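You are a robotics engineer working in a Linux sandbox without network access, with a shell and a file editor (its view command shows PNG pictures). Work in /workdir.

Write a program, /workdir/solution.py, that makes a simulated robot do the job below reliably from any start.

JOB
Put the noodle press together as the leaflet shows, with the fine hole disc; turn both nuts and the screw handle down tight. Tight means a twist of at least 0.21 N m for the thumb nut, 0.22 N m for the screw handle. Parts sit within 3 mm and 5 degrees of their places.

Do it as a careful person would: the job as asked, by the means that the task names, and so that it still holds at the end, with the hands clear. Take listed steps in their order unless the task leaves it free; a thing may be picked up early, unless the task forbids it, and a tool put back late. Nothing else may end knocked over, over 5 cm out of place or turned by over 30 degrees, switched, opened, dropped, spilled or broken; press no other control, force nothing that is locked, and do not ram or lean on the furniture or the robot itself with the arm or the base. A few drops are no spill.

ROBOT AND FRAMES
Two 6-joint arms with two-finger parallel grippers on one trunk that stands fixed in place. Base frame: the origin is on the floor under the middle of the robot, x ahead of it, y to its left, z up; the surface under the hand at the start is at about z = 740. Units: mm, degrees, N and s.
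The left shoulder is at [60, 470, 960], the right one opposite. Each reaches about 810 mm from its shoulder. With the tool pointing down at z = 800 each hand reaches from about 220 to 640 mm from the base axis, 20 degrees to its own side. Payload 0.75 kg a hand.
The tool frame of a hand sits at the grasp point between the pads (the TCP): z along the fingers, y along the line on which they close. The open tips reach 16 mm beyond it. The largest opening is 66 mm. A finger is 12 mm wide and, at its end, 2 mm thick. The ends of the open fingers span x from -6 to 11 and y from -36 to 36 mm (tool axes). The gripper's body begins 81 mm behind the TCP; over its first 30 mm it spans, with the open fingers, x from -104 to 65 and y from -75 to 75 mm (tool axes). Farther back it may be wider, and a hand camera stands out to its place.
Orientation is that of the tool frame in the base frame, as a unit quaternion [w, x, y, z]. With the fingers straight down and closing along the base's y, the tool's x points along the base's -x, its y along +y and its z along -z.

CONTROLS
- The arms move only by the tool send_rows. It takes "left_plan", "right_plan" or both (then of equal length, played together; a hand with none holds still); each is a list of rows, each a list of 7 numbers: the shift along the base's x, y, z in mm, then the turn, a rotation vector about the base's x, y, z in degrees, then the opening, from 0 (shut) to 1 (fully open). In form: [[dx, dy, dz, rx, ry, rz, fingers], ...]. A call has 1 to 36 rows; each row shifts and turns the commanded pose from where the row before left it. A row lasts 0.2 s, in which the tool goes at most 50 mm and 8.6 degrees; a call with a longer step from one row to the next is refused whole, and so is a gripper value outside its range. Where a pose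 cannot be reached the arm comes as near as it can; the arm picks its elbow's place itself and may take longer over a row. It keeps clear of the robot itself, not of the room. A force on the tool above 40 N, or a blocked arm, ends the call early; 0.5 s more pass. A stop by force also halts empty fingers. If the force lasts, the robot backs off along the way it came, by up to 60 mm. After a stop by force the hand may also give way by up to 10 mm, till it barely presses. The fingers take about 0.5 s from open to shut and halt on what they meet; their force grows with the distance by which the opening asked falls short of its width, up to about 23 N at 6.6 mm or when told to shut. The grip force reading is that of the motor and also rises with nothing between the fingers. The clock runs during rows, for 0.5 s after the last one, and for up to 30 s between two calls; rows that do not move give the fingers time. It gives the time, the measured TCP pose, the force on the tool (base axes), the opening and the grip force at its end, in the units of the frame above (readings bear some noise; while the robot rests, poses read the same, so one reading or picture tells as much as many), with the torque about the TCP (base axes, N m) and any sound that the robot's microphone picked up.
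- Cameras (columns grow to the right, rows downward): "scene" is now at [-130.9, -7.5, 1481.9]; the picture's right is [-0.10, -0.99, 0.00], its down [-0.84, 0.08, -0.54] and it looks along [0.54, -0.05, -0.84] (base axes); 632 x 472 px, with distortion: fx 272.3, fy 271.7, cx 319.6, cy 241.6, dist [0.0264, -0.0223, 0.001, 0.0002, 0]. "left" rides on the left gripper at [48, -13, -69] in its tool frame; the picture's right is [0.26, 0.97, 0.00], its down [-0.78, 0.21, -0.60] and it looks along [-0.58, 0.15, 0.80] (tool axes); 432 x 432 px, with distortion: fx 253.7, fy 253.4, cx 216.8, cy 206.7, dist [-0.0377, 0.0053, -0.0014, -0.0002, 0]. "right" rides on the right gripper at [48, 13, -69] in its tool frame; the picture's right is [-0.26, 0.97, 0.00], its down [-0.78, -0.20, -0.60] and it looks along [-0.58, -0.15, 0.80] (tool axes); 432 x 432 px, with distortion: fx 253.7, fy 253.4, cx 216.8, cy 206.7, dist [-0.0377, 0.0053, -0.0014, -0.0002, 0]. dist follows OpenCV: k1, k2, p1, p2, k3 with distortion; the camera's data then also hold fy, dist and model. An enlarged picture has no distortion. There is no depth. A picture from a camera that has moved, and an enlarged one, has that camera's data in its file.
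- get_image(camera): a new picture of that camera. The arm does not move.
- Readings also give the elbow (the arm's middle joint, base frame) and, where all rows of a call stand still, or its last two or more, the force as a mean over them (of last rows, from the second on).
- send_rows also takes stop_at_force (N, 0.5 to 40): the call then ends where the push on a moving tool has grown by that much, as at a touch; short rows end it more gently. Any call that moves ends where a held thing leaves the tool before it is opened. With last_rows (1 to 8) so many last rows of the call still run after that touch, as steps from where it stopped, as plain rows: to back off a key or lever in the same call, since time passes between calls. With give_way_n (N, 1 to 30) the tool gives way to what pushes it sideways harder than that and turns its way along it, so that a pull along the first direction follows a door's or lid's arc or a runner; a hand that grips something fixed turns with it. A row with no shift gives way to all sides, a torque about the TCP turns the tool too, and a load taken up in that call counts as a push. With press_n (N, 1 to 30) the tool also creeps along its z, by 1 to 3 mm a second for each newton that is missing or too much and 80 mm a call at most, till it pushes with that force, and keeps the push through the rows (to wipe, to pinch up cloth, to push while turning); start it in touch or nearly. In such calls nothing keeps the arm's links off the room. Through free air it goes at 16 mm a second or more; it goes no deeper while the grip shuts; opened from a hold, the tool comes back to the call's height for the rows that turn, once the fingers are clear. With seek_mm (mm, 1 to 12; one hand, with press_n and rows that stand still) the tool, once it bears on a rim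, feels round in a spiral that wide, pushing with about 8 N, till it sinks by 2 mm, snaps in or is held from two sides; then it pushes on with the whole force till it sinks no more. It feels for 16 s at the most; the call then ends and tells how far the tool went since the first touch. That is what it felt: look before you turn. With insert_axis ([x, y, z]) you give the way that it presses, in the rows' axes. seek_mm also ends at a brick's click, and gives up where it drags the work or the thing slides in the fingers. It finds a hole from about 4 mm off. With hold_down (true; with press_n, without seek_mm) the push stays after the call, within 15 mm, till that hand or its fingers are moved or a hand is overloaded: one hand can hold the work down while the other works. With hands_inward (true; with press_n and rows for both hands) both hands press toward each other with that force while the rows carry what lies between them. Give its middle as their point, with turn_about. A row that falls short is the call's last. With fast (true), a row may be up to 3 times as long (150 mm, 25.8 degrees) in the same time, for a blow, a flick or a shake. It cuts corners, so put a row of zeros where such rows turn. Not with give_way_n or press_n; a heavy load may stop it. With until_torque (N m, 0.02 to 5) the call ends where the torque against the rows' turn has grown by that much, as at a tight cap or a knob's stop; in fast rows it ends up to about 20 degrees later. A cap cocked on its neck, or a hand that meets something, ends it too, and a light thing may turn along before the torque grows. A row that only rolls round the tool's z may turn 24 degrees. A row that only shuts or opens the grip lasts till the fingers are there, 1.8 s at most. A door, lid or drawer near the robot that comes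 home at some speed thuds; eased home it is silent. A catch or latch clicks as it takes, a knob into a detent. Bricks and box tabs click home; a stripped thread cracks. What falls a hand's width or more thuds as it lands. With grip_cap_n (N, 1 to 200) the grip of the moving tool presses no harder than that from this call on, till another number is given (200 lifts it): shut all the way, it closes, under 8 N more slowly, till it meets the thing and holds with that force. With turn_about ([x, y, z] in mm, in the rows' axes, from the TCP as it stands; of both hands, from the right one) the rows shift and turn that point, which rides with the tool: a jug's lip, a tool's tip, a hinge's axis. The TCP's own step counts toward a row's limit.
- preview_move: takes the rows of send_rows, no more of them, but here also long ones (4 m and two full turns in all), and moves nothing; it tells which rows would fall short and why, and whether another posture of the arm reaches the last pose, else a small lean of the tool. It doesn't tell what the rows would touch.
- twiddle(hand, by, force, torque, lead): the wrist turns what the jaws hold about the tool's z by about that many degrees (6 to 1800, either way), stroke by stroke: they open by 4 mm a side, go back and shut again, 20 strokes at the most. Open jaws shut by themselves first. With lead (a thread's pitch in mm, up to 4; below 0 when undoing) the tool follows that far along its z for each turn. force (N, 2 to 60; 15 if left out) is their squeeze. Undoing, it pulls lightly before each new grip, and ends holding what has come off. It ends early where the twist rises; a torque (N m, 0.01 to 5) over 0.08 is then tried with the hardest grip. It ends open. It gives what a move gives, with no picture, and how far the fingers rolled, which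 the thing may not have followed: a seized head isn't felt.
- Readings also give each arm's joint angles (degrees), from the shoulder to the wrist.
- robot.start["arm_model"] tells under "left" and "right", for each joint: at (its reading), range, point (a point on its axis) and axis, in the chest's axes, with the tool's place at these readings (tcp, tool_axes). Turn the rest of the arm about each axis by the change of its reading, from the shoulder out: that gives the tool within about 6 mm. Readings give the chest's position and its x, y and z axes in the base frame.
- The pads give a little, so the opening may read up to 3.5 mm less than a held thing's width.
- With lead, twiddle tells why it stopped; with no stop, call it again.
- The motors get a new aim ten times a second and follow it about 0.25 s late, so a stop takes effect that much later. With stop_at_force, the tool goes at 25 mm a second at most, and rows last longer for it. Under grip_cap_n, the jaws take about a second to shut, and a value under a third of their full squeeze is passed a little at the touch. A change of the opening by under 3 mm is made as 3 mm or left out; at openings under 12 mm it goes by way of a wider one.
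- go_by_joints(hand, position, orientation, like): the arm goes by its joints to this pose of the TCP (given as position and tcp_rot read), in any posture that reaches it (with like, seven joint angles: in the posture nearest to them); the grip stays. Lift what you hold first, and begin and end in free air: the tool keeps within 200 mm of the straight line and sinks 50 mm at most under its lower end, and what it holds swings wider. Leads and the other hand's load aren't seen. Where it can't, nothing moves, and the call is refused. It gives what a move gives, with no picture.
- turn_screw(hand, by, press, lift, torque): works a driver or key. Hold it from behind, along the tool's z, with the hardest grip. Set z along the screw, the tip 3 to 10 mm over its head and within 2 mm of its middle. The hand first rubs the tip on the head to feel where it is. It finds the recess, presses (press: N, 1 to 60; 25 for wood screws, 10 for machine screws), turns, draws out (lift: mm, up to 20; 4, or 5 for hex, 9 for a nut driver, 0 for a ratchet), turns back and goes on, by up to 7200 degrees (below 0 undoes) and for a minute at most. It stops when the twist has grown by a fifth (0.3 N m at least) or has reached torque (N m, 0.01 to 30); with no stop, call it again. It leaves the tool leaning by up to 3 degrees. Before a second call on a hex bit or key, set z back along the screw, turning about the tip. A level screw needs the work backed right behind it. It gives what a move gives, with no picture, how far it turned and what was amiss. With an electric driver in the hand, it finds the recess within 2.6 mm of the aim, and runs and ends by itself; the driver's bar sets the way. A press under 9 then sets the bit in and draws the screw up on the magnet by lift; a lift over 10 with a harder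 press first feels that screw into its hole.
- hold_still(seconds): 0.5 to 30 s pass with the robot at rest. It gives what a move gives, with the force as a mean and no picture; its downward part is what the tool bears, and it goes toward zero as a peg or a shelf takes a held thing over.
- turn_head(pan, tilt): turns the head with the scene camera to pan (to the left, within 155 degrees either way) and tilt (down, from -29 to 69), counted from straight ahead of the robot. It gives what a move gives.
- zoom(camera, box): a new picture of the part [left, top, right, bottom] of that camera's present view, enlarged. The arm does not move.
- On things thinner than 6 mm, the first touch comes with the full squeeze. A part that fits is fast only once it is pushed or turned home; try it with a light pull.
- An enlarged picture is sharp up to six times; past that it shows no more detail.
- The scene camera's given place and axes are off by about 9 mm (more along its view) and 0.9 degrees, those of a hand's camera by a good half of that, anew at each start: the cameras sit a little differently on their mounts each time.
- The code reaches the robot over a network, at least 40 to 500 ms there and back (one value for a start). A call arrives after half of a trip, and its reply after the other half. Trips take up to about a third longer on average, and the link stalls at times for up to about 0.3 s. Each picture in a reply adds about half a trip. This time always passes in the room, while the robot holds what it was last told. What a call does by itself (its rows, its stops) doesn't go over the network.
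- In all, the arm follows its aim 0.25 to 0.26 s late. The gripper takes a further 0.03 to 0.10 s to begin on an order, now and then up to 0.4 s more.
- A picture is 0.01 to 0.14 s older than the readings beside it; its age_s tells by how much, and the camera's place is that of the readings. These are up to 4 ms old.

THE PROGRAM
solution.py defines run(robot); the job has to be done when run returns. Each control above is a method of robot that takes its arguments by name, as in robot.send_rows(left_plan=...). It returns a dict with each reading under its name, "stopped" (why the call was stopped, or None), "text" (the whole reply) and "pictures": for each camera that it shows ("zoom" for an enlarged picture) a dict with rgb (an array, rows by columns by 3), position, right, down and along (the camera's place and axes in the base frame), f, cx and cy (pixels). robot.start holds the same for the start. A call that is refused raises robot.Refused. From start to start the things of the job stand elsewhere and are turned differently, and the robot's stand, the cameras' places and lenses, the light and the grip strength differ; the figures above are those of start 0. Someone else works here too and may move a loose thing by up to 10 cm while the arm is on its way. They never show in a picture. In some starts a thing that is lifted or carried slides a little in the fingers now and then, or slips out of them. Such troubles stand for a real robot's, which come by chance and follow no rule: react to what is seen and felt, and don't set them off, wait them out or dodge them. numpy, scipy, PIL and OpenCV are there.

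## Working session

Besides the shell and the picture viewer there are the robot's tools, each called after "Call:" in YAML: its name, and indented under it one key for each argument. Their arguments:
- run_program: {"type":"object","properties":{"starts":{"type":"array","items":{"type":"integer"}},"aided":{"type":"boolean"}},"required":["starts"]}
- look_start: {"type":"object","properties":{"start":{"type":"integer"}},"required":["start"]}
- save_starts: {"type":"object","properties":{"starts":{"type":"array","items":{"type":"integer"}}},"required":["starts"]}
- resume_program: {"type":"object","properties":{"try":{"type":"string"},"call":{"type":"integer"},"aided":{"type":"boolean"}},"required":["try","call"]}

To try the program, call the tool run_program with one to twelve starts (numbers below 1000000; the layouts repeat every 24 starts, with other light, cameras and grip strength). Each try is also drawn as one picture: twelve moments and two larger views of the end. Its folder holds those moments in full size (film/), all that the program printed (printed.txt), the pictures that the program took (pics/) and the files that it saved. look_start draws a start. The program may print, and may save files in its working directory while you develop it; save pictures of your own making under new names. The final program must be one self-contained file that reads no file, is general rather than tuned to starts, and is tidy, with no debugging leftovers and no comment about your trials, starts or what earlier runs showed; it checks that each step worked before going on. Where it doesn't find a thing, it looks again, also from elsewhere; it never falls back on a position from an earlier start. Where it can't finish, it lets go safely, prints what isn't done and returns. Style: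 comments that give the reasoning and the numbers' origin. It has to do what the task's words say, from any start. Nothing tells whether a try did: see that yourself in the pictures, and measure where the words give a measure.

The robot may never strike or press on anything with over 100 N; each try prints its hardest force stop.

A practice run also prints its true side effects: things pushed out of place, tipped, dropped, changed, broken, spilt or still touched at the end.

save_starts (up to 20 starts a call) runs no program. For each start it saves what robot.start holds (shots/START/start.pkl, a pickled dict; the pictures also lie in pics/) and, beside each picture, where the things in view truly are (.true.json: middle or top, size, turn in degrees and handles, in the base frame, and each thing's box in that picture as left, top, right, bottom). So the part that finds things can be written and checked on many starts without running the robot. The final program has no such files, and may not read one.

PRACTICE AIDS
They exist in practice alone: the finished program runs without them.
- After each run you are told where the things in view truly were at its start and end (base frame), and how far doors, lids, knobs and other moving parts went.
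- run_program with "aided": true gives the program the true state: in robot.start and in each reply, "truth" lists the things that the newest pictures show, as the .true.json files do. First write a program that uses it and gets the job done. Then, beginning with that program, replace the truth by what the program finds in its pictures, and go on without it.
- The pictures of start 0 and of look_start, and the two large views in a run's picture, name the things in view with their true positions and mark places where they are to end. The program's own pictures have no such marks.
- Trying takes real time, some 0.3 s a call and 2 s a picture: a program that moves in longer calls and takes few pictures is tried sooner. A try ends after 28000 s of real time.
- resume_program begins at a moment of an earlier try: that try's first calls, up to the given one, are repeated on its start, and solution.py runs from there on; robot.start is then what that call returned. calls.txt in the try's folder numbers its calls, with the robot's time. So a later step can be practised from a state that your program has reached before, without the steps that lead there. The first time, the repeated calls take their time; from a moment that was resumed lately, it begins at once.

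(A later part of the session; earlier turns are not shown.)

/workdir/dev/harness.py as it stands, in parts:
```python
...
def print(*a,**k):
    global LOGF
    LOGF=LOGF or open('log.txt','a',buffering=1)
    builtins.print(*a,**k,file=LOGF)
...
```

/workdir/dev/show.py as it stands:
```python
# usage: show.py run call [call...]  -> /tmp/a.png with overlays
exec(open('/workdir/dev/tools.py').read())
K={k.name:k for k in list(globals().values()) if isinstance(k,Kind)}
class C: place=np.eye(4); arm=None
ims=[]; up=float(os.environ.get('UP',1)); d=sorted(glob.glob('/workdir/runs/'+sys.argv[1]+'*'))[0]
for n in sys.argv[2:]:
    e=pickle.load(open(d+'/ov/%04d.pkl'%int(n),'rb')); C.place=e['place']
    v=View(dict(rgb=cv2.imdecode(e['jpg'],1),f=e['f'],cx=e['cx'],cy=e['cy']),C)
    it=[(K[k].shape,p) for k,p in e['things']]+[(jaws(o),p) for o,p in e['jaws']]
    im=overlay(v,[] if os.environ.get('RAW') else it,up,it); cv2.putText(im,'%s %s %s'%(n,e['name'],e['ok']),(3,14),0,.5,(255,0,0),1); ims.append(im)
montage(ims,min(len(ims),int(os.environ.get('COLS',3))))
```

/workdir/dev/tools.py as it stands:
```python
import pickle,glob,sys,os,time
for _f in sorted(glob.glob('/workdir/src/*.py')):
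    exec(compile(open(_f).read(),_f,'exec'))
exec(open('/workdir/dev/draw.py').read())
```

```bash
cd /workdir; grep -v "scene sees" runs/047_start179/log.txt | sed -n '30,140p' | cut -c1-190
```

```text
    [43] right sees second nut ok sc 0.91 n 32 sur 0.3 d [-0.4 -0.4 -0.1  0.  -0.  -0. ] err [0.1 3.6 1.9] tilt 0.0/0
    [45] right sees frame   ok sc 0.77 n 399 sur 6.5 d [-5.1  4.6  3.8  0.3  0.6  0.3] err [ 0.7  5.3 -0. ] tilt 0.0/0
    [45] right sees dish    ok sc 0.71 n 76 sur 0.1 d [ 0.2 -0.1 -0.2 -0.  -0.   0. ] err [-0.1  6.9  0. ] tilt 0.0/0
    [45] right sees disc    ok sc 0.91 n 21 sur 0.0 d [ 0.1  0.1 -0.2 -0.  -0.   0. ] err [-0.5  3.9  0.5] tilt 0.0/0
    [45] right sees disc    ok sc 0.83 n 15 sur 0.0 d [ 0.2  0.2  0.   0.  -0.  -0. ] err [-1.3  3.8  0.5] tilt 0.0/0
    [45] right sees second nut ok sc 0.84 n 38 sur 0.4 d [ 0.4 -0.5 -0.   0.  -0.   0.1] err [2.1 5.  1.9] tilt 0.0/0
[45 t=76] WOKE near 220.0 missing []
== checkpoint 66 dish t=83 cpu=29
  rehearsed None 0 45.6
[66 t=83] PICK dish left from [545.1 425.5 740. ] tilt 44 w 3.5 back False
    [69] left sees dish    ok sc 0.89 n 348 sur 4.8 d [ 3.1 -1.9  5.5 -0.3 -0.3 -0.2] err [2.5 4.7 0.1] tilt 0.0/0
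    [71] left sees dish    ok sc 0.93 n 407 sur 0.3 d [ 0.3  0.2 -0.3  0.  -0.1 -0.1] err [2.6 4.8 0.1] tilt 0.0/0
    settle left in 3: [-0.7  0.3 -0.1 -0.   0.2 -0.1]
    [75] left sees dish    ok sc 0.92 n 383 sur 0.5 d [-0.1  0.1  0.5 -0.   0.   0. ] err [2.6 4.7 0.1] tilt 0.0/0
    settle left in 6: [ 0.1  0.6 -0.2  0.1 -0.3 -0.1]
    [82] left sees dish    ok sc 0.91 n 378 sur 0.1 d [ 0.1  0.  -0.1  0.   0.   0.1] err [2.7 4.8 0.1] tilt 0.0/0
[85 t=152]   grasped left 4.3 22.8
    [87] left sees dish    ok sc 0.92 n 325 sur 0.4 d [-1.  -0.2  0.3 -0.   0.3 -0.5] err [ 2.4  5.  -0.5] tilt 0.5/0
[87 t=154]   picked 4.3 23.0 in hand [ 0.   0.4  0.1 -0.6  0.1  0.4]
[87 t=154] BRING dish
  !! stop at call 88 send_rows stopped in row 8 (left hand): the held thing left the tool; the commanded pose is now the measured one
[88 t=158]   FORGET dish [424.4 328.3 819.5]
[88 t=158] TROUBLE a thing slipped out of the fingers
Trying again, as a thing slipped out of the fingers.
== checkpoint 110 dish t=163 cpu=56
    [113] left sees frame   ok sc 0.80 n 493 sur 1.3 d [-0.   1.8 -0.8  0.3 -0.1  0.2] err [ 3.1  3.9 -0. ] tilt 0.1/0
    [113] left sees dish    NO sc 0.20 n 189 sur 6.0 d [ 3.4 -0.1  7.8 -3.2 -2.3 -0.1] err [ 13.2 -92.1   4.1] tilt 0.1/13
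[113 t=179]   SWEEP dish
    [115] left sees dish    ok sc 0.51 n 155 sur 0.1 d [-0.  -0.4  0.6  0.  -0.1  0. ] err [11.3 -0.4 -9.9] tilt 0.0/13
    [117] left sees dish    ok sc 0.47 n 219 sur 0.6 d [ 0.5  1.2  0.2 -0.  -0.  -0.1] err [11.6  0.4 -9.9] tilt 0.0/13
  rehearsed None 0 45.7
[117 t=186] PICK dish left from [466.6 340.4 740. ] tilt 44 w 3.5 back False
    [120] left sees dish    NO sc 0.40 n 417 sur 18.9 d [-9.   2.1 -2.4  0.3  0.   0.1] err [11.6  0.4 -9.9] tilt 0.0/13
    [121] left sees dish    NO sc 0.42 n 364 sur 1.5 d [-9.3  3.1 -0.7  0.1  0.2  5.2] err [11.6  0.4 -9.9] tilt 0.0/13
    [122] left sees dish    NO sc 0.45 n 354 sur 1.8 d [-10.6   1.9  -4.1   0.8   3.2   1.3] err [11.6  0.4 -9.9] tilt 0.0/13
[122 t=211]   FORGET dish [466.6 340.4 740. ]
[122 t=211] TROUBLE the dish is not where it was
Trying again, as the dish is not where it was.
== checkpoint 143 dish t=218 cpu=85
    [146] left sees frame   ok sc 0.81 n 496 sur 0.7 d [-0.   1.  -0.4  0.2 -0.   0.1] err [ 3.1  3.5 -0.1] tilt 0.1/0
    [146] left sees dish    NO sc 0.21 n 188 sur 6.8 d [ 3.4 -0.1  8.5 -3.8 -1.9  0.3] err [ 13.3 -92.4   4. ] tilt 0.1/13
[146 t=234]   SWEEP dish
    [148] left sees dish    ok sc 0.53 n 174 sur 0.1 d [-0.4 -0.   0.5 -0.  -0.  -0.2] err [ 6.3  2.3 -9.9] tilt 0.0/13
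    [150] left sees dish    NO sc 0.42 n 223 sur 2.6 d [ 2.  -0.9  0.6  0.  -0.  -0.2] err [ 6.3  2.3 -9.9] tilt 0.0/13
[150 t=241]   FORGET dish [461.3 342.3 740. ]
    [152] left sees dish    ok sc 0.51 n 185 sur 0.1 d [ 0.7 -0.4  0.4  0.  -0.  -1.7] err [ 7.5  1.9 -9.9] tilt 0.0/13
    [154] left sees dish    NO sc 0.44 n 220 sur 0.7 d [ 1.  -0.8  0.2 -0.  -0.   0. ] err [ 7.5  1.9 -9.9] tilt 0.0/13
[154 t=250]   FORGET dish [462.5 341.9 740. ]
    [156] left sees dish    ok sc 0.47 n 177 sur 0.1 d [-0.9  0.1  0.4 -0.  -0.   1.9] err [ 5.2 -0.1 -9.9] tilt 0.0/13
    [158] left sees dish    NO sc 0.41 n 221 sur 4.1 d [3.1 1.1 0.6 0.1 0.  1.3] err [ 5.2 -0.1 -9.9] tilt 0.0/13
[158 t=258]   FORGET dish [460.2 339.9 740. ]
[191 t=353] TROUBLE the dish is not to be found
Trying again, as the dish is not to be found.
== checkpoint 212 dish t=359 cpu=115
    [214] left sees frame   ok sc 0.80 n 495 sur 0.6 d [-0.3  0.7 -0.4  0.2 -0.   0.1] err [ 3.1  3.6 -0.1] tilt 0.2/0
    [214] left sees dish    NO sc 0.21 n 188 sur 6.8 d [ 4.1  0.2  8.1 -3.3 -1.9  0.7] err [ 13.4 -92.4   4. ] tilt 0.1/13
[214 t=374]   SWEEP dish
    [216] left sees dish    ok sc 0.49 n 172 sur 0.1 d [-0.2 -0.3  0.4 -0.  -0.  -0. ] err [ 7.   2.  -9.9] tilt 0.0/13
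    [218] left sees dish    ok sc 0.45 n 222 sur 6.9 d [-0.3 -3.8  1.3 -0.  -0.  -2. ] err [ 7.  -0.6 -9.9] tilt 0.0/13
  rehearsed None 0 45.7
[218 t=381] PICK dish left from [462.  339.4 740. ] tilt 44 w 3.5 back False
    [221] left sees dish    NO sc 0.42 n 399 sur 8.1 d [-3.1  4.2 -2.7  0.3  0.2  1.1] err [ 7.  -0.6 -9.9] tilt 0.0/13
    [222] left sees dish    NO sc 0.27 n 340 sur 0.1 d [-1.4  1.2 -0.1 -0.1 -0.  -0.1] err [ 7.  -0.6 -9.9] tilt 0.0/13
    [223] left sees dish    NO sc 0.45 n 350 sur 1.8 d [-5.9  3.6 -4.4 -0.   6.6  0.1] err [ 7.  -0.6 -9.9] tilt 0.0/13
[223 t=406]   FORGET dish [462.  339.4 740. ]
[223 t=406] TROUBLE the dish is not where it was
Trying again, as the dish is not where it was.
== checkpoint 244 dish t=414 cpu=143
    [247] left sees frame   ok sc 0.81 n 555 sur 0.4 d [-0.5  0.7 -0.2  0.1 -0.   0.1] err [ 3.3  3.5 -0.1] tilt 0.2/0
    [247] left sees dish    NO sc 0.18 n 204 sur 0.7 d [-0.8 -0.3 -1.3  2.9  0.2 -0. ] err [ 13.7 -92.5   4. ] tilt 0.2/13
[247 t=431]   SWEEP dish
    [249] left sees dish    ok sc 0.50 n 174 sur 0.1 d [-0.1 -0.2  0.5 -0.  -0.  -0.1] err [ 7.2  2.1 -9.9] tilt 0.0/13
    [251] left sees dish    ok sc 0.47 n 221 sur 7.5 d [ 0.  -3.9  1.4 -0.  -0.  -1.2] err [ 7.3 -0.7 -9.9] tilt 0.0/13
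  rehearsed None 0 45.9
[251 t=439] PICK dish left from [462.3 339.3 740. ] tilt 44 w 3.5 back False
    [254] left sees dish    NO sc 0.28 n 263 sur 16.3 d [ 6.9 -3.   4.7 -0.5 -0.6 -0.7] err [ 7.3 -0.7 -9.9] tilt 0.0/13
    [255] left sees dish    NO sc 0.38 n 190 sur 1.7 d [11.2 -6.9  0.6 -0.  -0.1  0. ] err [ 7.3 -0.7 -9.9] tilt 0.0/13
    [256] left sees dish    NO sc 0.37 n 204 sur 3.1 d [ 8.9 -9.9  1.1  7.  -4.2 -1.1] err [ 7.3 -0.7 -9.9] tilt 0.0/13
[256 t=466]   FORGET dish [462.3 339.3 740. ]
[256 t=466] TROUBLE the dish is not where it was
Trying again, as the dish is not where it was.
== checkpoint 277 dish t=474 cpu=172
    [280] left sees frame   ok sc 0.79 n 546 sur 0.4 d [-0.4  0.8 -0.1  0.1 -0.   0.1] err [ 3.5  3.4 -0.1] tilt 0.2/0
    [280] left sees dish    NO sc 0.19 n 203 sur 0.9 d [ 0.8  0.3 -1.1  3.   1.9  0.3] err [ 13.9 -92.7   3.9] tilt 0.2/13
[280 t=491]   SWEEP dish
    [282] left sees dish    ok sc 0.51 n 173 sur 0.1 d [-0.1 -0.1  0.5 -0.  -0.  -0. ] err [ 7.3  1.6 -9.9] tilt 0.0/13
    [284] left sees dish    NO sc 0.39 n 221 sur 0.2 d [-0.1 -0.4  0.4 -0.  -0.  -0.9] err [ 7.3  1.6 -9.9] tilt 0.0/13
[284 t=499]   FORGET dish [462.3 341.6 740. ]
    [286] left sees dish    ok sc 0.51 n 183 sur 0.1 d [ 0.6 -0.3  0.4 -0.  -0.  -1.8] err [ 8.   1.  -9.9] tilt 0.0/13
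    [288] left sees dish    NO sc 0.43 n 218 sur 0.7 d [ 1.2 -0.6  0.  -0.   0.  -0.3] err [ 8.   1.  -9.9] tilt 0.0/13
[288 t=508]   FORGET dish [463. 341. 740.]
    [290] left sees dish    ok sc 0.46 n 180 sur 0.1 d [-1.  -0.2  0.4 -0.  -0.  -2. ] err [ 6.3 -1.1 -9.9] tilt 0.0/13
    [292] left sees dish    NO sc 0.41 n 221 sur 3.1 d [ 2.5  1.2  0.4  0.   0.  -1. ] err [ 6.3 -1.1 -9.9] tilt 0.0/13
[292 t=516]   FORGET dish [461.3 338.9 740. ]
    [311] right sees dish    ok sc 0.56 n 63 sur 0.0 d [-0.4 -1.1  0.4  0.   0.   0. ] err [ 1.  -4.8 -9.9] tilt 0.0/13
    [314] left sees dish    NO sc 0.42 n 219 sur 1.9 d [ 8.2  5.3  0.3  0.  -0.1  0. ] err [ 1.  -4.8 -9.9] tilt 0.0/13
[314 t=582]   FORGET dish [456.  335.2 740. ]
[329 t=622] TROUBLE the dish is not to be found
Trying again, as the dish is not to be found.
== checkpoint 350 dish t=628 cpu=203
    [352] left sees frame   ok sc 0.80 n 498 sur 0.4 d [-0.2  0.5 -0.6  0.1  0.   0.1] err [ 3.5  3.5 -0.2] tilt 0.2/0
    [352] left sees dish    NO sc 0.22 n 191 sur 6.2 d [ 3.9  0.3  7.8 -3.1 -1.6  0.1] err [ 13.8 -92.5   3.9] tilt 0.2/13
[352 t=643]   SWEEP dish
    [354] left sees dish    ok sc 0.49 n 173 sur 0.1 d [-0.  -0.4  0.5 -0.  -0.  -0. ] err [ 7.5  1.4 -9.9] tilt 0.0/13
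    [356] left sees dish    NO sc 0.42 n 220 sur 1.9 d [ 1.8 -0.7  0.4 -0.  -0.  -0. ] err [ 7.5  1.4 -9.9] tilt 0.0/13
[356 t=650]   FORGET dish [462.5 341.4 740. ]
    [358] left sees dish    ok sc 0.51 n 184 sur 0.1 d [ 0.5 -0.4  0.3 -0.  -0.  -1.8] err [ 8.   0.9 -9.9] tilt 0.0/13
    [360] left sees dish    NO sc 0.43 n 219 sur 0.8 d [ 1.3 -0.3  0.3 -0.  -0.  -0.1] err [ 8.   0.9 -9.9] tilt 0.0/13
[360 t=659]   FORGET dish [463.  340.9 740. ]
    [362] left sees dish    NO sc 0.45 n 179 sur 0.1 d [-0.8 -0.2  0.3 -0.  -0.   1.8] err [  7.   -1.2 -10. ] tilt 0.0/13
    [364] left sees dish    NO sc 0.42 n 222 sur 0.1 d [ 2.6  2.2  0.4 -0.  -0.   0.3] err [  7.   -1.2 -10. ] tilt 0.0/13
```

```bash
cd /workdir; python3 dev/show.py 047_start170 614 616 620 627 628 654 && echo ok; python3 - <<'E'
import json
for l in open('/workdir/runs/047_start170/readings.txt'):
    r=json.loads(l)
    if 612<=r[0]<=634: print(r[:7],r[8:])
E
grep -n "lined\|push short\|let go.*nut" runs/047_*/log.txt | grep -B3 "let go.*nut" | grep -v None | cut -c1-170 | head -120
```

```text
ok
[612, 1009.8, 'right', 18, [312.7, -181.5, 998.1], [47.3, 5.5, 0.0, 95.1, 3.0, 79.3, 4.9], [0.9, -0.4, 3.5]] [28.8, 33.3, None]
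[615, 1012.0, 'right', 3, [316.0, -179.7, 983.6], [47.7, 7.3, 0.0, 95.6, 1.8, 77.9, 6.3], [1.2, 0.3, 2.9]] [28.8, 33.0, None]
[617, 1015.3, 'right', 11, [314.4, -179.1, 984.4], [47.4, 7.0, 0.0, 95.8, 2.8, 77.8, 5.7], [-0.1, 0.7, 2.7]] [28.8, 32.7, None]
[618, 1018.1, 'right', 11, [316.1, -180.1, 984.9], [47.4, 7.1, 0.0, 95.6, 2.4, 77.9, 5.6], [0.1, -0.3, 1.1]] [28.8, 33.3, None]
[619, 1021.0, 'right', 11, [314.9, -179.1, 984.4], [47.5, 7.1, 0.0, 95.7, 2.5, 77.8, 5.8], [0.8, 1.5, 4.8]] [28.8, 32.8, None]
[621, 1023.6, 'right', 6, [316.2, -177.7, 976.5], [47.5, 7.4, 0.0, 96.8, 2.6, 75.8, 5.6], [2.5, 3.4, 15.4]] [27.8, 33.2, None]
[622, 1024.8, 'right', 3, [316.5, -177.1, 973.6], [47.5, 7.3, 0.0, 97.6, 2.7, 74.4, 5.5], [2.2, 4.2, 13.8]] [27.8, 32.7, None]
[623, 1026.2, 'right', 4, [316.2, -177.0, 973.4], [47.4, 7.3, 0.0, 97.6, 2.8, 74.5, 5.5], [-2.6, -1.9, 4.3]] [27.8, 32.9, None]
[624, 1028.3, 'right', 2, [316.3, -176.9, 973.6], [47.4, 7.3, 0.0, 97.6, 2.9, 74.5, 5.5], [-0.3, 0.8, -0.1]] [41.8, 0.0, None]
[625, 1030.8, 'right', 9, [316.9, -177.6, 972.3], [47.4, 7.4, 0.0, 97.7, 2.6, 74.4, -158.3], [-0.2, 0.8, 3.2]] [41.8, 0.0, None]
[626, 1031.8, 'right', 2, [316.9, -177.7, 972.1], [47.4, 7.4, 0.0, 97.7, 2.6, 74.4, -158.3], [0.4, 0.2, 2.4]] [41.8, 0.0, None]
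[631, 1036.9, 'right', 11, [314.0, -179.4, 974.9], [47.7, 6.7, 0.0, 98.1, 2.3, 74.7, -158.2], [0.5, 1.0, 3.5]] [41.8, 0.0, None]
[632, 1037.9, 'right', 2, [313.9, -180.2, 974.7], [47.7, 6.7, 0.0, 98.1, 2.1, 74.8, -158.2], [-0.4, 0.0, -1.2]] [41.8, 0.0, None]
[633, 1039.3, 'right', 2, [314.6, -180.3, 974.7], [47.7, 6.6, 0.0, 98.2, 2.0, 74.7, -158.2], [3.9, 0.9, 1.0]] [7.2, 32.7, None]
[634, 1040.5, 'right', 2, [313.9, -179.6, 975.0], [47.7, 6.6, 0.0, 98.2, 2.3, 74.7, -158.2], [-0.6, 0.8, -1.8]] [19.2, 0.0, None]
runs/047_start144/log.txt:74:    push short [-2.2 -0.3 -3.5] [-5.9, -3.2, 6.9]
--
runs/047_start144/log.txt:453:[577 t=940]   lined [-0.3 -0.3  1.2  0.1  0.  -0.2]
runs/047_start144/log.txt:454:    push short [-0.2  0.  -1.9] [-0.3, 1.5, 3.0]
runs/047_start144/log.txt:455:    push short [ 0.2  0.2 -4.8] [-0.1, 0.8, 13.8]
runs/047_start144/log.txt:456:[579 t=943]   let go first nut [-75.5  -0.3 211.8] tilt 0.3 tool [-74.3   1.4 233.8]
runs/047_start144/log.txt:522:[690 t=1141]   lined [ 0.2  0.4  0.4 -0.2 -0.1  0.2]
runs/047_start144/log.txt:523:    push short [ 0.2 -0.1  0.1] [2.4, 3.8, 1.9]
runs/047_start144/log.txt:524:    push short [ 0.  -0.  -4.7] [3.4, 4.8, 12.9]
runs/047_start144/log.txt:525:[692 t=1145]   let go second nut [ 75.3   0.3 211.7] tilt 0.1 tool [ 75.4  -2.2 232.1]
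--
runs/047_start147/log.txt:443:[559 t=932]   lined [-0.3  0.2  0.9  0.   0.3 -0.2]
runs/047_start147/log.txt:444:    push short [ 0.3 -0.1 -4.6] [4.7, -2.9, 16.6]
runs/047_start147/log.txt:445:    push short [-1.1 -0.2 -3.4] [5.7, -3.4, 14.7]
runs/047_start147/log.txt:446:[561 t=936]   let go first nut [-74.5  -0.8 210.4] tilt 0.4 tool [-74.7   0.5 232.3]
runs/047_start147/log.txt:504:    push short [-0.2 -2.8 -3.5] [-3.1, -8.2, 2.4]
runs/047_start147/log.txt:533:[702 t=1174]   lined [-0.  -0.2  0.3  0.   0.2 -0.2]
runs/047_start147/log.txt:534:    push short [-0.2 -0.7 -0.3] [2.0, -1.1, 3.1]
runs/047_start147/log.txt:535:    push short [-0.4 -0.8 -4.7] [3.8, -1.5, 16.4]
runs/047_start147/log.txt:536:[704 t=1178]   let go second nut [ 75.7  -0.3 211.7] tilt 0.4 tool [ 75.7  -0.2 233.3]
--
runs/047_start148/log.txt:348:[434 t=618]   lined [-0.3 -0.4 -0.5 -0.2 -0.1 -0.1]
runs/047_start148/log.txt:349:    push short [-0.1  0.3 -1.5] [0.4, 1.4, 3.2]
runs/047_start148/log.txt:350:    push short [-0.1 -0.2 -4.1] [1.0, 2.3, 12.5]
runs/047_start148/log.txt:351:[436 t=621]   let go first nut [-75.2  -0.1 211.1] tilt 0.2 tool [-74.7   0.4 233.9]
runs/047_start148/log.txt:423:[547 t=813]   lined [-0.2 -0.5  0.3 -0.1 -0.  -0.5]
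runs/047_start148/log.txt:424:    push short [-0.2 -0.1 -0.5] [11.1, 14.2, 3.2]
runs/047_start148/log.txt:425:    push short [-0.3  0.2 -4.3] [11.4, 13.9, 4.6]
runs/047_start148/log.txt:426:[549 t=816]   let go second nut [ 74.9  -0.5 211.3] tilt 0.4 tool [ 74.6  -1.6 231.7]
--
runs/047_start151/log.txt:322:[408 t=740]   lined [-0.2 -0.  -0.7 -0.2  0.1  0. ]
runs/047_start151/log.txt:323:    push short [-0.4  0.3 -1.1] [0.6, 1.8, 3.2]
runs/047_start151/log.txt:324:    push short [-0.6 -0.1 -5. ] [0.2, 0.4, 16.4]
runs/047_start151/log.txt:325:[410 t=744]   let go first nut [-74.6   0.  212. ] tilt 0.2 tool [-75.6  -1.3 233.4]
runs/047_start151/log.txt:394:[515 t=941]   lined [-0.2 -0.4  1.2 -0.1 -0.  -0.2]
runs/047_start151/log.txt:395:    push short [-0.4 -0.2 -4.8] [12.1, 13.9, 5.0]
runs/047_start151/log.txt:396:    push short [-0.6 -0.2 -4.4] [10.7, 11.3, 2.6]
runs/047_start151/log.txt:397:[517 t=946]   let go second nut [ 75.5  -0.3 211.4] tilt 0.2 tool [ 75.5  -1.4 233.6]
--
runs/047_start169/log.txt:383:    push short [ 0.3  0.  -0.8] [1.3, 2.1, -0.7]
runs/047_start169/log.txt:384:    push short [-0.1  0.  -2.4] [0.0, 0.2, 1.5]
runs/047_start169/log.txt:409:    push short [-1.5 -1.7 -4.2] [-5.4, -10.4, 7.1]
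runs/047_start169/log.txt:439:[563 t=975]   lined [-0.2  0.3  0.8  0.1 -0.1 -0.1]
runs/047_start169/log.txt:440:    push short [ 0.8  0.3 -2.3] [0.9, -0.4, 2.8]
runs/047_start169/log.txt:441:    push short [ 1.3  1.  -4.2] [1.1, -2.7, 15.0]
runs/047_start169/log.txt:442:[565 t=980]   let go first nut [-76.2  -1.2 211.2] tilt 0.3 tool [-74.6  -3.2 234.8]
runs/047_start169/log.txt:502:    push short [-0.1 -0.6 -4.2] [-0.4, -1.0, 12.0]
runs/047_start169/log.txt:550:[757 t=1363]   lined [ 0.1 -0.1  0.3  0.1 -0.   0.2]
runs/047_start169/log.txt:551:    push short [ 0.4 -0.1 -5.6] [8.5, -8.8, 2.6]
runs/047_start169/log.txt:552:    push short [ 0.8 -0.1 -4.7] [10.1, -10.1, 5.2]
runs/047_start169/log.txt:553:[759 t=1367]   let go second nut [ 74.4  -0.1 211.7] tilt 0.1 tool [ 74.3  -0.6 234.4]
--
runs/047_start170/log.txt:328:    push short [-0.   0.  -1.1] [0.4, 1.4, -0.5]
runs/047_start170/log.txt:329:    push short [-0.1 -0.4 -1.5] [0.4, 0.7, -0.9]
runs/047_start170/log.txt:354:    push short [-1.5  1.9 -4.5] [-5.9, 6.7, 7.6]
runs/047_start170/log.txt:384:[497 t=829]   lined [-0.5  0.2  0.6  0.1 -0.1 -0.3]
runs/047_start170/log.txt:385:    push short [ 0.4 -0.1 -1.6] [12.0, 12.5, 3.2]
runs/047_start170/log.txt:386:    push short [ 0.1 -0.3 -4.4] [11.9, 12.8, 4.1]
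runs/047_start170/log.txt:387:[499 t=833]   let go first nut [-75.1  -0.8 211.4] tilt 0.7 tool [-74.7  -0.1 232.1]
runs/047_start170/log.txt:456:[620 t=1021]   lined [-0.3  0.2 -0.1  0.4 -0.  -0. ]
runs/047_start170/log.txt:457:    push short [-0.9 -1.5 -5. ] [2.5, 3.4, 15.4]
runs/047_start170/log.txt:458:    push short [-1.2 -2.2 -8. ] [2.2, 4.2, 13.8]
runs/047_start170/log.txt:459:[622 t=1025]   let go second nut [ 72.3  -1.3 215. ] tilt 1.4 tool [ 72.4  -1.1 235.7]
--
runs/047_start173/log.txt:382:[501 t=938]   lined [ 0.2 -0.4  1.3 -0.1  0.  -0.3]
runs/047_start173/log.txt:383:    push short [ 0.1 -0.5 -0.3] [2.0, -0.2, 3.5]
runs/047_start173/log.txt:384:    push short [-0.3 -1.2 -4.1] [3.8, -1.0, 15.1]
runs/047_start173/log.txt:385:[503 t=943]   let go first nut [-74.2   0.2 211.1] tilt 0.4 tool [-74.3   0.4 233.5]
runs/047_start173/log.txt:445:    push short [-0.1 -0.3 -3.9] [-1.3, 0.6, 8.9]
runs/047_start173/log.txt:482:[657 t=1279]   lined [ 0.1 -0.5  0.2 -0.   0.   0.2]
runs/047_start173/log.txt:483:    push short [ 0.2 -0.3 -6.6] [15.2, -3.3, 5.5]
runs/047_start173/log.txt:484:    push short [ 0.9 -0.7 -6.3] [14.4, -2.8, 2.2]
runs/047_start173/log.txt:485:[659 t=1284]   let go second nut [ 74.6   0.5 213.3] tilt 0.5 tool [ 74.3   1.5 236.4]
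--
runs/047_start173/log.txt:576:    push short [ 0.6  0.6 -2.2] [12.9, -5.1, 3.4]
runs/047_start173/log.txt:577:    push short [ 1.   0.3 -3.7] [11.6, -4.6, 3.8]
runs/047_start176/log.txt:76:    push short [ 0.1  0.2 -2.7] [-4.4, 0.5, 16.9]
--
runs/047_start176/log.txt:378:[468 t=836]   lined [ 0.1  0.1  0.2 -0.2  0.2 -0. ]
runs/047_start176/log.txt:379:    push short [-0.2  0.2 -1.4] [1.2, 1.2, 2.5]
runs/047_start176/log.txt:380:    push short [-0.5 -0.2 -3.8] [-0.3, 1.1, 13.5]
runs/047_start176/log.txt:381:[470 t=840]   let go first nut [-74.4  -0.4 210.8] tilt 0.1 tool [-76.6  -0.3 231.8]
runs/047_start176/log.txt:470:[607 t=1093]   lined [-0.2 -0.4 -0.9 -0.   0.2 -0.1]
runs/047_start176/log.txt:471:    push short [-0.5  0.1  0.7] [11.4, 13.7, 0.6]
runs/047_start176/log.txt:472:    push short [-0.7 -0.1 -4.4] [10.5, 12.9, 4.8]
runs/047_start176/log.txt:473:[609 t=1097]   let go second nut [ 75.2  -0.7 211.4] tilt 0.4 tool [ 75.1   0.8 233.5]
--
runs/047_start177/log.txt:325:    push short [ 0.6 -0.   0.1] [2.2, -0.5, -0.6]
runs/047_start177/log.txt:326:    push short [ 0.   0.2 -1.3] [1.8, -0.8, 0.6]
runs/047_start177/log.txt:351:    push short [-1.3 -2.4 -8.4] [-4.2, -7.7, 11.4]
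runs/047_start177/log.txt:389:[499 t=976]   lined [0.  0.1 0.2 0.  0.  0. ]
runs/047_start177/log.txt:390:    push short [ 0.6  0.5 -1.3] [2.9, 0.4, 2.7]
runs/047_start177/log.txt:391:    push short [-0.3  0.6 -4.1] [-0.2, 0.5, 12.9]
runs/047_start177/log.txt:392:[501 t=981]   let go first nut [-74.5   0.3 211.1] tilt 0.5 tool [-75.6  -2.3 231.1]
runs/047_start177/log.txt:448:    push short [ 0.2 -0.1 -6.4] [-3.8, -5.4, 12.2]
runs/047_start177/log.txt:485:[641 t=1267]   lined [-0.3  0.5 -0.2  0.  -0.3  0.1]
runs/047_start177/log.txt:486:    push short [ 0.1  0.1 -2.5] [14.4, -10.0, 1.5]
runs/047_start177/log.txt:487:    push short [ 1.   1.2 -4.5] [11.1, -9.7, 3.3]
runs/047_start177/log.txt:488:[643 t=1272]   let go second nut [ 75.6  -1.1 211.6] tilt 0.9 tool [ 75.7  -2.2 232.1]
```

View /tmp/a.png

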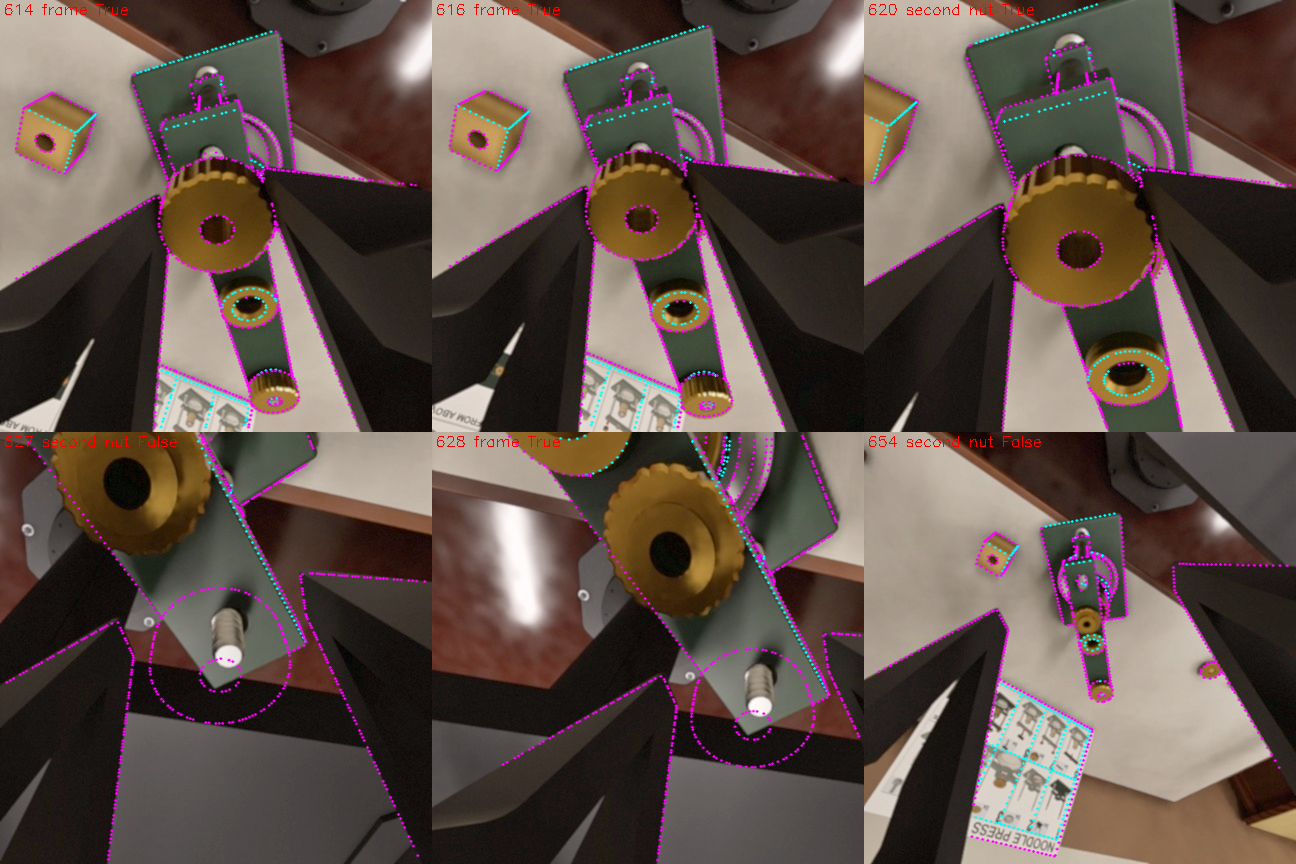

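```bash
cd /workdir; UP=2 COLS=2 python3 dev/show.py 047_start170 616 620 && cp /tmp/a.png /tmp/b.png && RAW=1 UP=2 COLS=2 python3 dev/show.py 047_start170 616 620 && python3 -c "
import cv2,numpy as np
cv2.imwrite('/tmp/a.png',np.vstack([cv2.imread('/tmp/b.png'),cv2.imread('/tmp/a.png')]))" && echo ok
```

```text
ok
```

View /tmp/a.png

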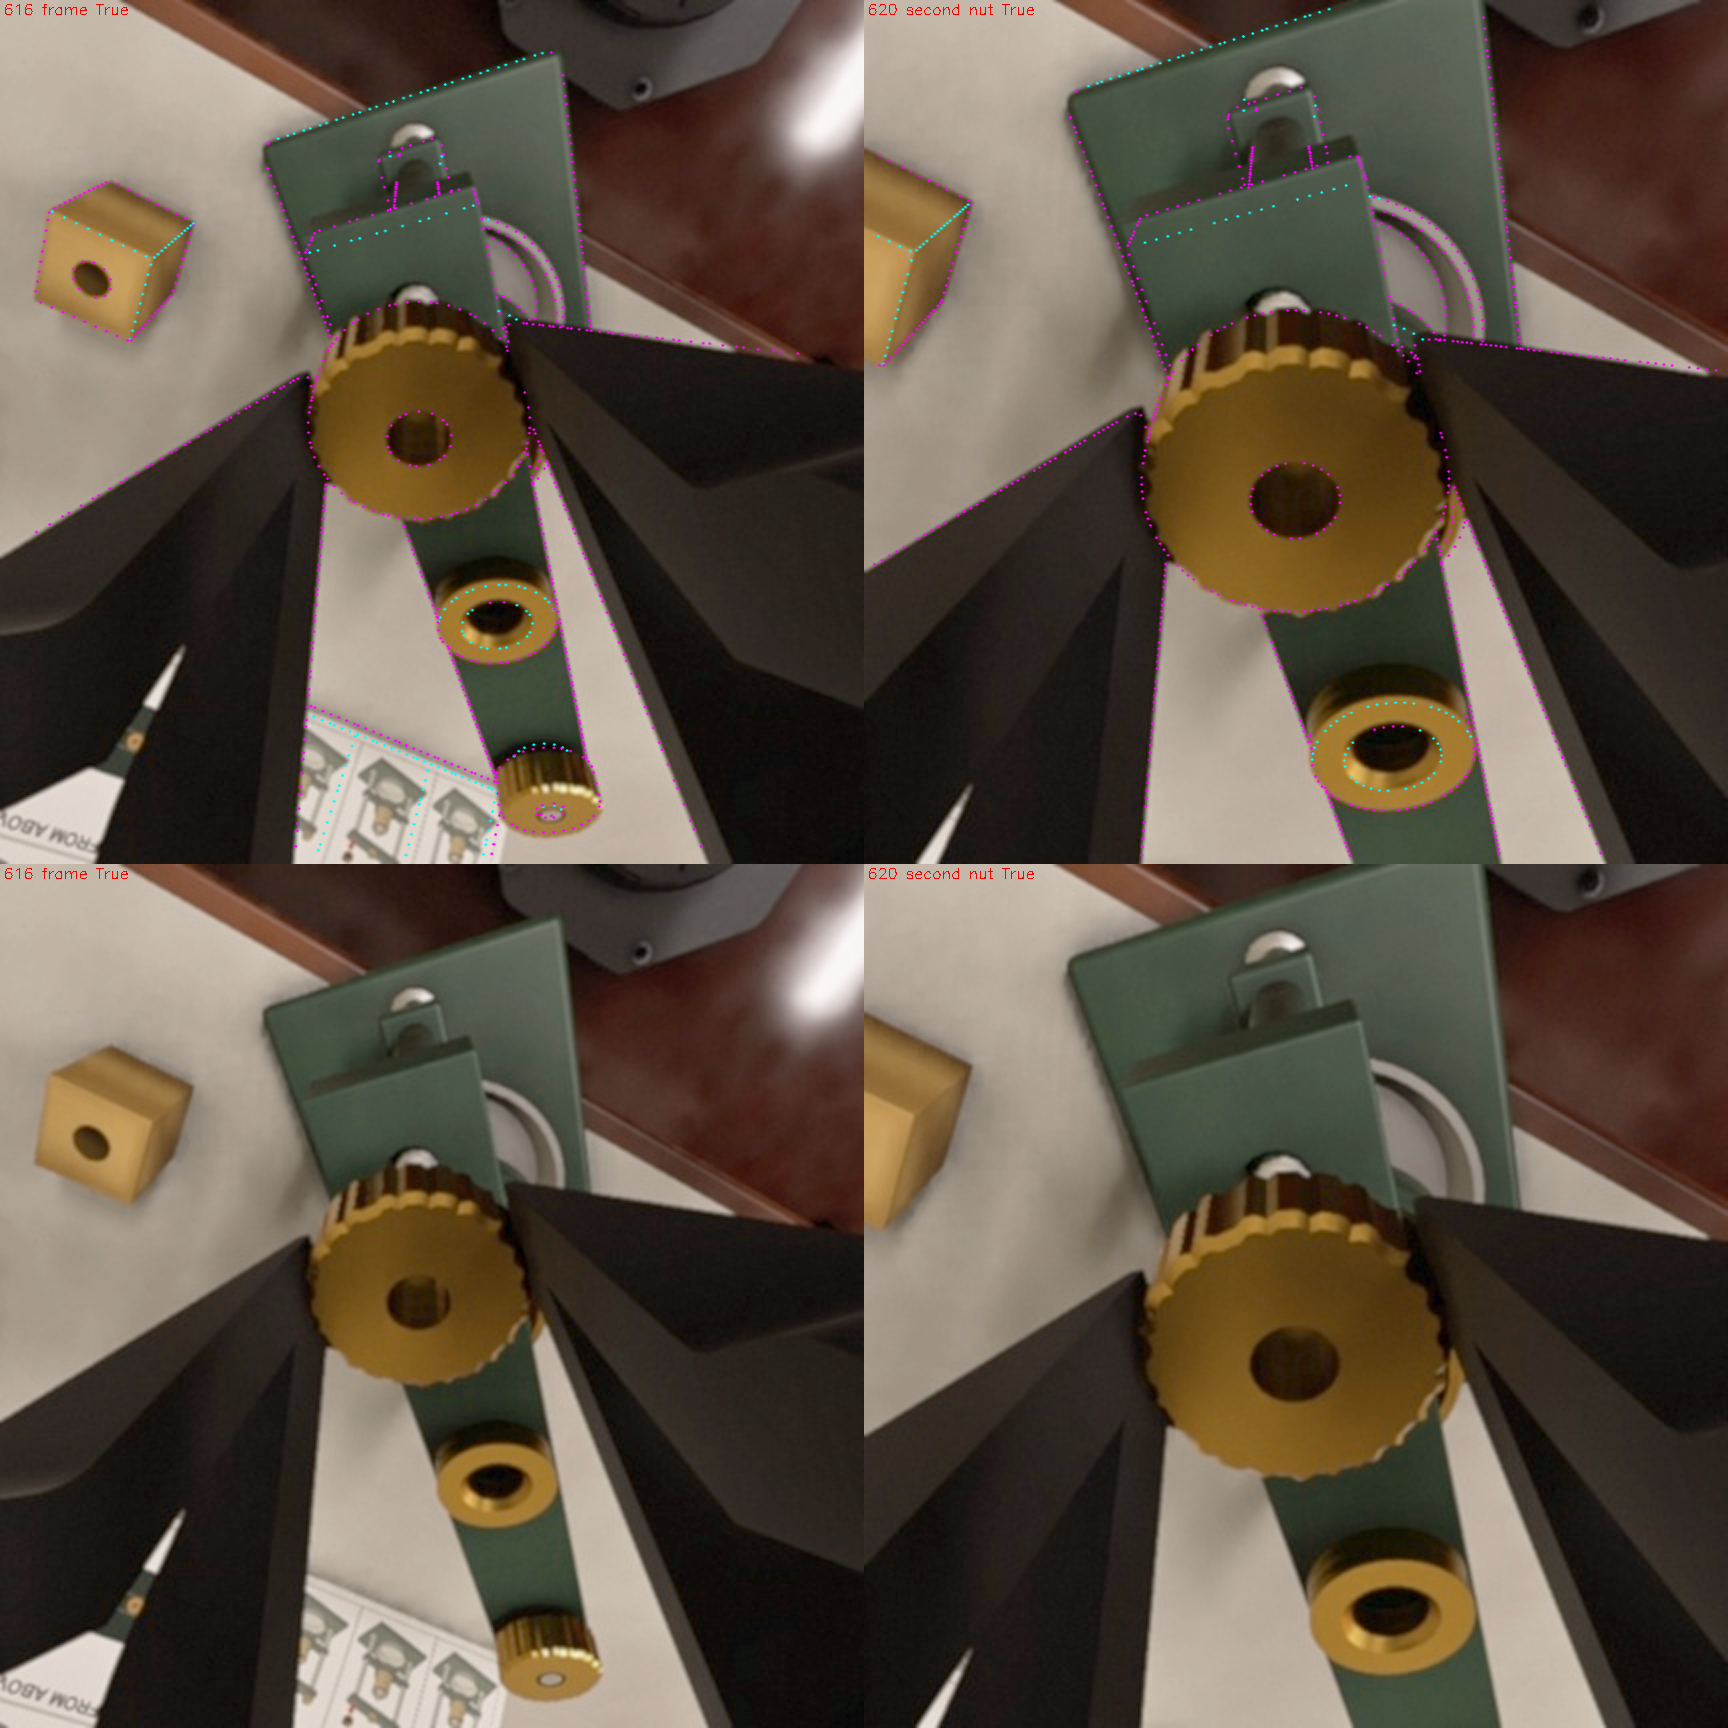

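```bash
cd /workdir; cat src/20_shape.py; for f in runs/04[0-7]*/log.txt runs/03[5-9]*/log.txt; do grep -A14 "held thing left" $f | grep -E "FORGET" | head -3 | sed "s|^|$(basename $(dirname $f)) |"; done | cut -c1-120
```

```text
# ---------------------------------------------------------------- shapes: edges to look for, solids that hide them

class Shape:
    """Edge samples and solids of one rigid thing, in its own frame.

    A sample has a point, a tangent, the normals of the two faces that meet there, the radius by which
    the edge is rounded, and weights for when it shows as an outline and as a crease.
    """

    def __init__(self, step=1.5):
        self.step = step
        self.rows = []
        self.cones = np.zeros((0, 6))
        self.hulls = []
        self.group = 0

    def _add(self, points, tangent, n1, n2, radius, outline, crease, smear=0.0):
        self.group += 1
        columns = [points, tangent, n1, n2]
        count = len(points)
        extra = [np.broadcast_to(v, count)[:, None] for v in (radius, outline, crease, smear, self.group)]
        self.rows.append(np.hstack([np.broadcast_to(c, (count, 3)) for c in columns] + extra))

    def _along(self, a, b, count=None):
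        a, b = np.asarray(a, float), np.asarray(b, float)
        count = count or max(2, int(norm(np.round(b - a)) / self.step))
        return a + (b - a) * ((np.arange(count) + 0.5) / count)[:, None]

    def line(self, a, b, n1, n2, radius=0.0, outline=1.0, crease=0.0):
        self._add(self._along(a, b), unit(np.subtract(b, a)), unit(n1), unit(n2), radius, outline, crease)

    def rod(self, a, b, radius, weight=1.0, smear=0.0):
        """The two outlines of a round rod; smear averages the picture along it, over a thread's pitch."""
        for side in (1, -1):
            self._add(self._along(a, b), side * unit(np.subtract(b, a)), 0, 0, radius, weight, 0, smear)

    def circle(self, at, r, z, n1, n2, outline=1.0, crease=0.0, smear=0.0):
        count = max(12, int(2 * np.pi * round(r) / self.step))
        angle = np.arange(count) * 2 * np.pi / count
        out = np.c_[np.cos(angle), np.sin(angle), np.zeros(count)]
        normals = [out * n[0] + UP * n[1] for n in (unit(n1), unit(n2))]
        self._add(out * r + (*at, z), np.cross(UP, out), *normals, 0, outline, crease, smear)

    def turned(self, profile, at=(0, 0), closed=False, ribs=0):
        """A lathed solid. The profile runs anticlockwise in (r, z): (r, z, outline weight, crease weight)."""
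        corners = np.array([p[:2] for p in profile], float)
        ends = np.roll(corners, -1, 0)
        normals = unit((ends - corners)[:, ::-1] * (1, -1))
        last = len(profile) if closed else len(profile) - 1
        for i, (r, z, outline, crease) in enumerate(profile):
            if (closed or 0 < i < last) and (outline or crease):
                self.circle(at, r, z, normals[i - 1], normals[i], outline, crease, ribs and r * 2 * np.pi / ribs)
            if i < last:
                self.cones = np.vstack([self.cones, (*at, r, z, *ends[i])])

    def solid(self, points):
        self.hulls.append(ConvexHull(np.asarray(points, float)).equations)

    def box(self, low, high, radius=0.0, top=0.0, bottom=1.0, sides=0.0):
        """A box with rounded edges; top and sides weigh its creases, bottom its lower outline."""
        low, high = np.add(low, radius, dtype=float), np.subtract(high, radius, dtype=float)
        axes = np.eye(3)
        self.hulls.append(np.r_[np.c_[axes, -high], np.c_[-axes, low]])
        for k in range(3):
            i, j = (k + 1) % 3, (k + 2) % 3
            for si, sj in itertools.product((-1, 1), repeat=2):
                a = low.copy()
                a[i], a[j] = (low, high)[si > 0][i], (low, high)[sj > 0][j]
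                b = a.copy()
                b[k] = high[k]
                below = k < 2 and a[2] == low[2]
                self.line(a, b, si * axes[i], sj * axes[j], radius, bottom if below else 1.0,
                          sides if k == 2 else 0.0 if below else top)

    def done(self):
        rows = np.vstack(self.rows)
        self.point, self.tangent, self.n1, self.n2 = (rows[:, i:i + 3] for i in (0, 3, 6, 9))
        self.radius, self.outline, self.crease, self.smear, self.group = rows[:, 12:].T
        self.smooth = ~self.n1.any(1)
        low = (self.point - self.radius[:, None]).min(0)
        high = (self.point + self.radius[:, None]).max(0)
        self.middle, self.size = (low + high) / 2, norm(high - low)
        return self

    def edges(self, eye, which=slice(None)):
        """Where the samples lie as seen from eye, their weights, and a way out of the solid from each."""
        point, n1, n2 = self.point[which], self.n1[which], self.n2[which]
        radius, smooth = self.radius[which], self.smooth[which]
        view = unit(eye - point)
        side = unit(np.cross(self.tangent[which], view))
        side *= np.where(smooth | ((side * (n1 + n2)).sum(1) > 0), 1, -1)[:, None]
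        # A sight line grazes a round edge a little before its middle.
        across = np.linalg.norm(np.cross(self.tangent[which], eye - point), axis=1)
        lead = np.clip(radius / np.maximum(across, 1e-6), 0, 0.9)[:, None]
        toward = unit(view - self.tangent[which] * (view * self.tangent[which]).sum(1, keepdims=True))
        side = side * np.sqrt(1 - lead ** 2) + toward * lead
        f1, f2 = (n1 * view).sum(1), (n2 * view).sum(1)
        outline = smooth | (f1 * f2 < 0)
        crease = (f1 > 0.03) & (f2 > 0.03)
        out = np.where(outline[:, None], side, unit(n1 + n2))
        weight = np.where(outline, self.outline[which], np.where(crease, self.crease[which], 0))
        return point + out * radius[:, None], weight, out

    def hides(self, points, eye):
        """Whether this shape lies between each of the points and the eye (all in its own frame)."""
        ray = eye - points
        hit = np.zeros(len(points), bool)
        with np.errstate(divide="ignore", invalid="ignore"):
            for planes in self.hulls:
                rate = ray @ planes[:, :3].T
                t = -(points @ planes[:, :3].T + planes[:, 3]) / np.where(rate == 0, 1e-12, rate)
                enter = np.where(rate < 0, t, 0).max(1).clip(0)
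                hit |= enter < np.where(rate >= 0, t, 1).min(1).clip(None, 1)
            if len(self.cones):
                cx, cy, r0, z0, r1, z1 = self.cones.T
                x, y, z = points[:, :1] - cx, points[:, 1:2] - cy, points[:, 2:]
                dx, dy, dz = ray[:, :1], ray[:, 1:2], ray[:, 2:]
                flat = abs(z1 - z0) < 1e-6
                t = (z0 - z) / dz
                r = np.hypot(x + t * dx, y + t * dy)
                hit |= (flat & (t > 0) & (t < 1) & ((r - r0) * (r - r1) < 0)).any(1)
                slope = np.where(flat, 0, (r1 - r0) / np.where(flat, 1, z1 - z0))
                r, dr = r0 + slope * (z - z0), slope * dz
                a, b, c = dx * dx + dy * dy - dr * dr, x * dx + y * dy - r * dr, x * x + y * y - r * r
                root = np.sqrt(b * b - a * c)
                for t in ((-b - root) / a, (-b + root) / a):
                    height = z + t * dz
                    hit |= (~flat & (t > 0) & (t < 1) & ((height - z0) * (height - z1) < 0)).any(1)
        return hit


class Balls:
    """A rough outline of an arm, for what it hides."""

    def __init__(self, balls):
        self.balls, self.middle = balls, balls[:, :3].mean(0)
        self.size = 2 * (np.linalg.norm(balls[:, :3] - self.middle, axis=1) + balls[:, 3]).max()

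    def hides(self, points, eye):
        ray, centres = points - eye, self.balls[:, :3] - eye
        along = unit(ray) @ centres.T
        within = (centres ** 2).sum(1) - along ** 2 < self.balls[:, 3] ** 2
        return (within & (along > 0) & (along < np.linalg.norm(ray, axis=1)[:, None])).any(1)


040_start9 [268 t=406]   FORGET bar [ 529.3 -455.6  767.3]
041_start0 [122 t=190]   FORGET bar [547.  155.1 843.1]
042_start27 [668 t=1042]   FORGET second nut [319.4  67.  893.8]
042_start50 [241 t=460]   FORGET disc [409.1 331.4 780.6]
042_start50 [472 t=828]   FORGET bar [415.5 -47.2 996.3]
042_start54 [128 t=187]   FORGET dish [487.3 135.7 766.4]
042_start54 [939 t=1422]   FORGET dish [ 461.1 -266.7  770.3]
042_start54 [976 t=1464]   FORGET dish [ 483.  -292.6  779.7]
043_start101 [812 t=1278]   FORGET screw [433.4 136.6 836.3]
043_start79 [66 t=142]   FORGET dish [517.2 146.9 789.3]
044_start101 [251 t=384]   FORGET piston [467.1 122.1 765. ]
044_start120 [265 t=435]   FORGET dish [ 314.6 -560.5  926.3]
044_start121 [544 t=982]   FORGET first nut [344.9   0.6 765.3]
045_start120 [305 t=525]   FORGET disc [305.6 223.  827.1]
045_start125 [265 t=399]   FORGET piston [481.4 144.  825.7]
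045_start147 [440 t=767]   FORGET piston [355.1  61.5 837.9]
045_start148 [70 t=130]   FORGET piston [358.7 -84.8 823.5]
046_start149 [94 t=149]   FORGET piston [487.7  99.3 806.1]
046_start152 [310 t=391]   FORGET barrel [457.9 191.  811.8]
047_start144 [166 t=285]   FORGET piston [ 357.1 -283.9  798.8]
047_start169 [288 t=506]   FORGET piston [357.4   3.7 885.4]
047_start169 [714 t=1277]   FORGET second nut [315.3 -37.9 765.9]
047_start173 [287 t=549]   FORGET piston [467.5 118.  767.9]
047_start173 [369 t=714]   FORGET bar [ 537.1 -107.8  766.8]
047_start179 [88 t=158]   FORGET dish [424.4 328.3 819.5]
038_start33 [337 t=514]   FORGET bar [ 536.9 -237.3  774.8]
038_start33 [478 t=691]   FORGET first nut [314.5   0.6 800.1]
038_start4 [181 t=271]   FORGET dish [323.5 -94.1 765.2]
038_start5 [121 t=215]   FORGET dish [493.3 453.3 764.7]
038_start8 [192 t=302]   FORGET dish [411.   98.  763.4]
038_start8 [285 t=453]   FORGET disc [304.5 292.6 775.1]
038_start8 [319 t=490]   FORGET disc [347.5 191.4 828.5]
```

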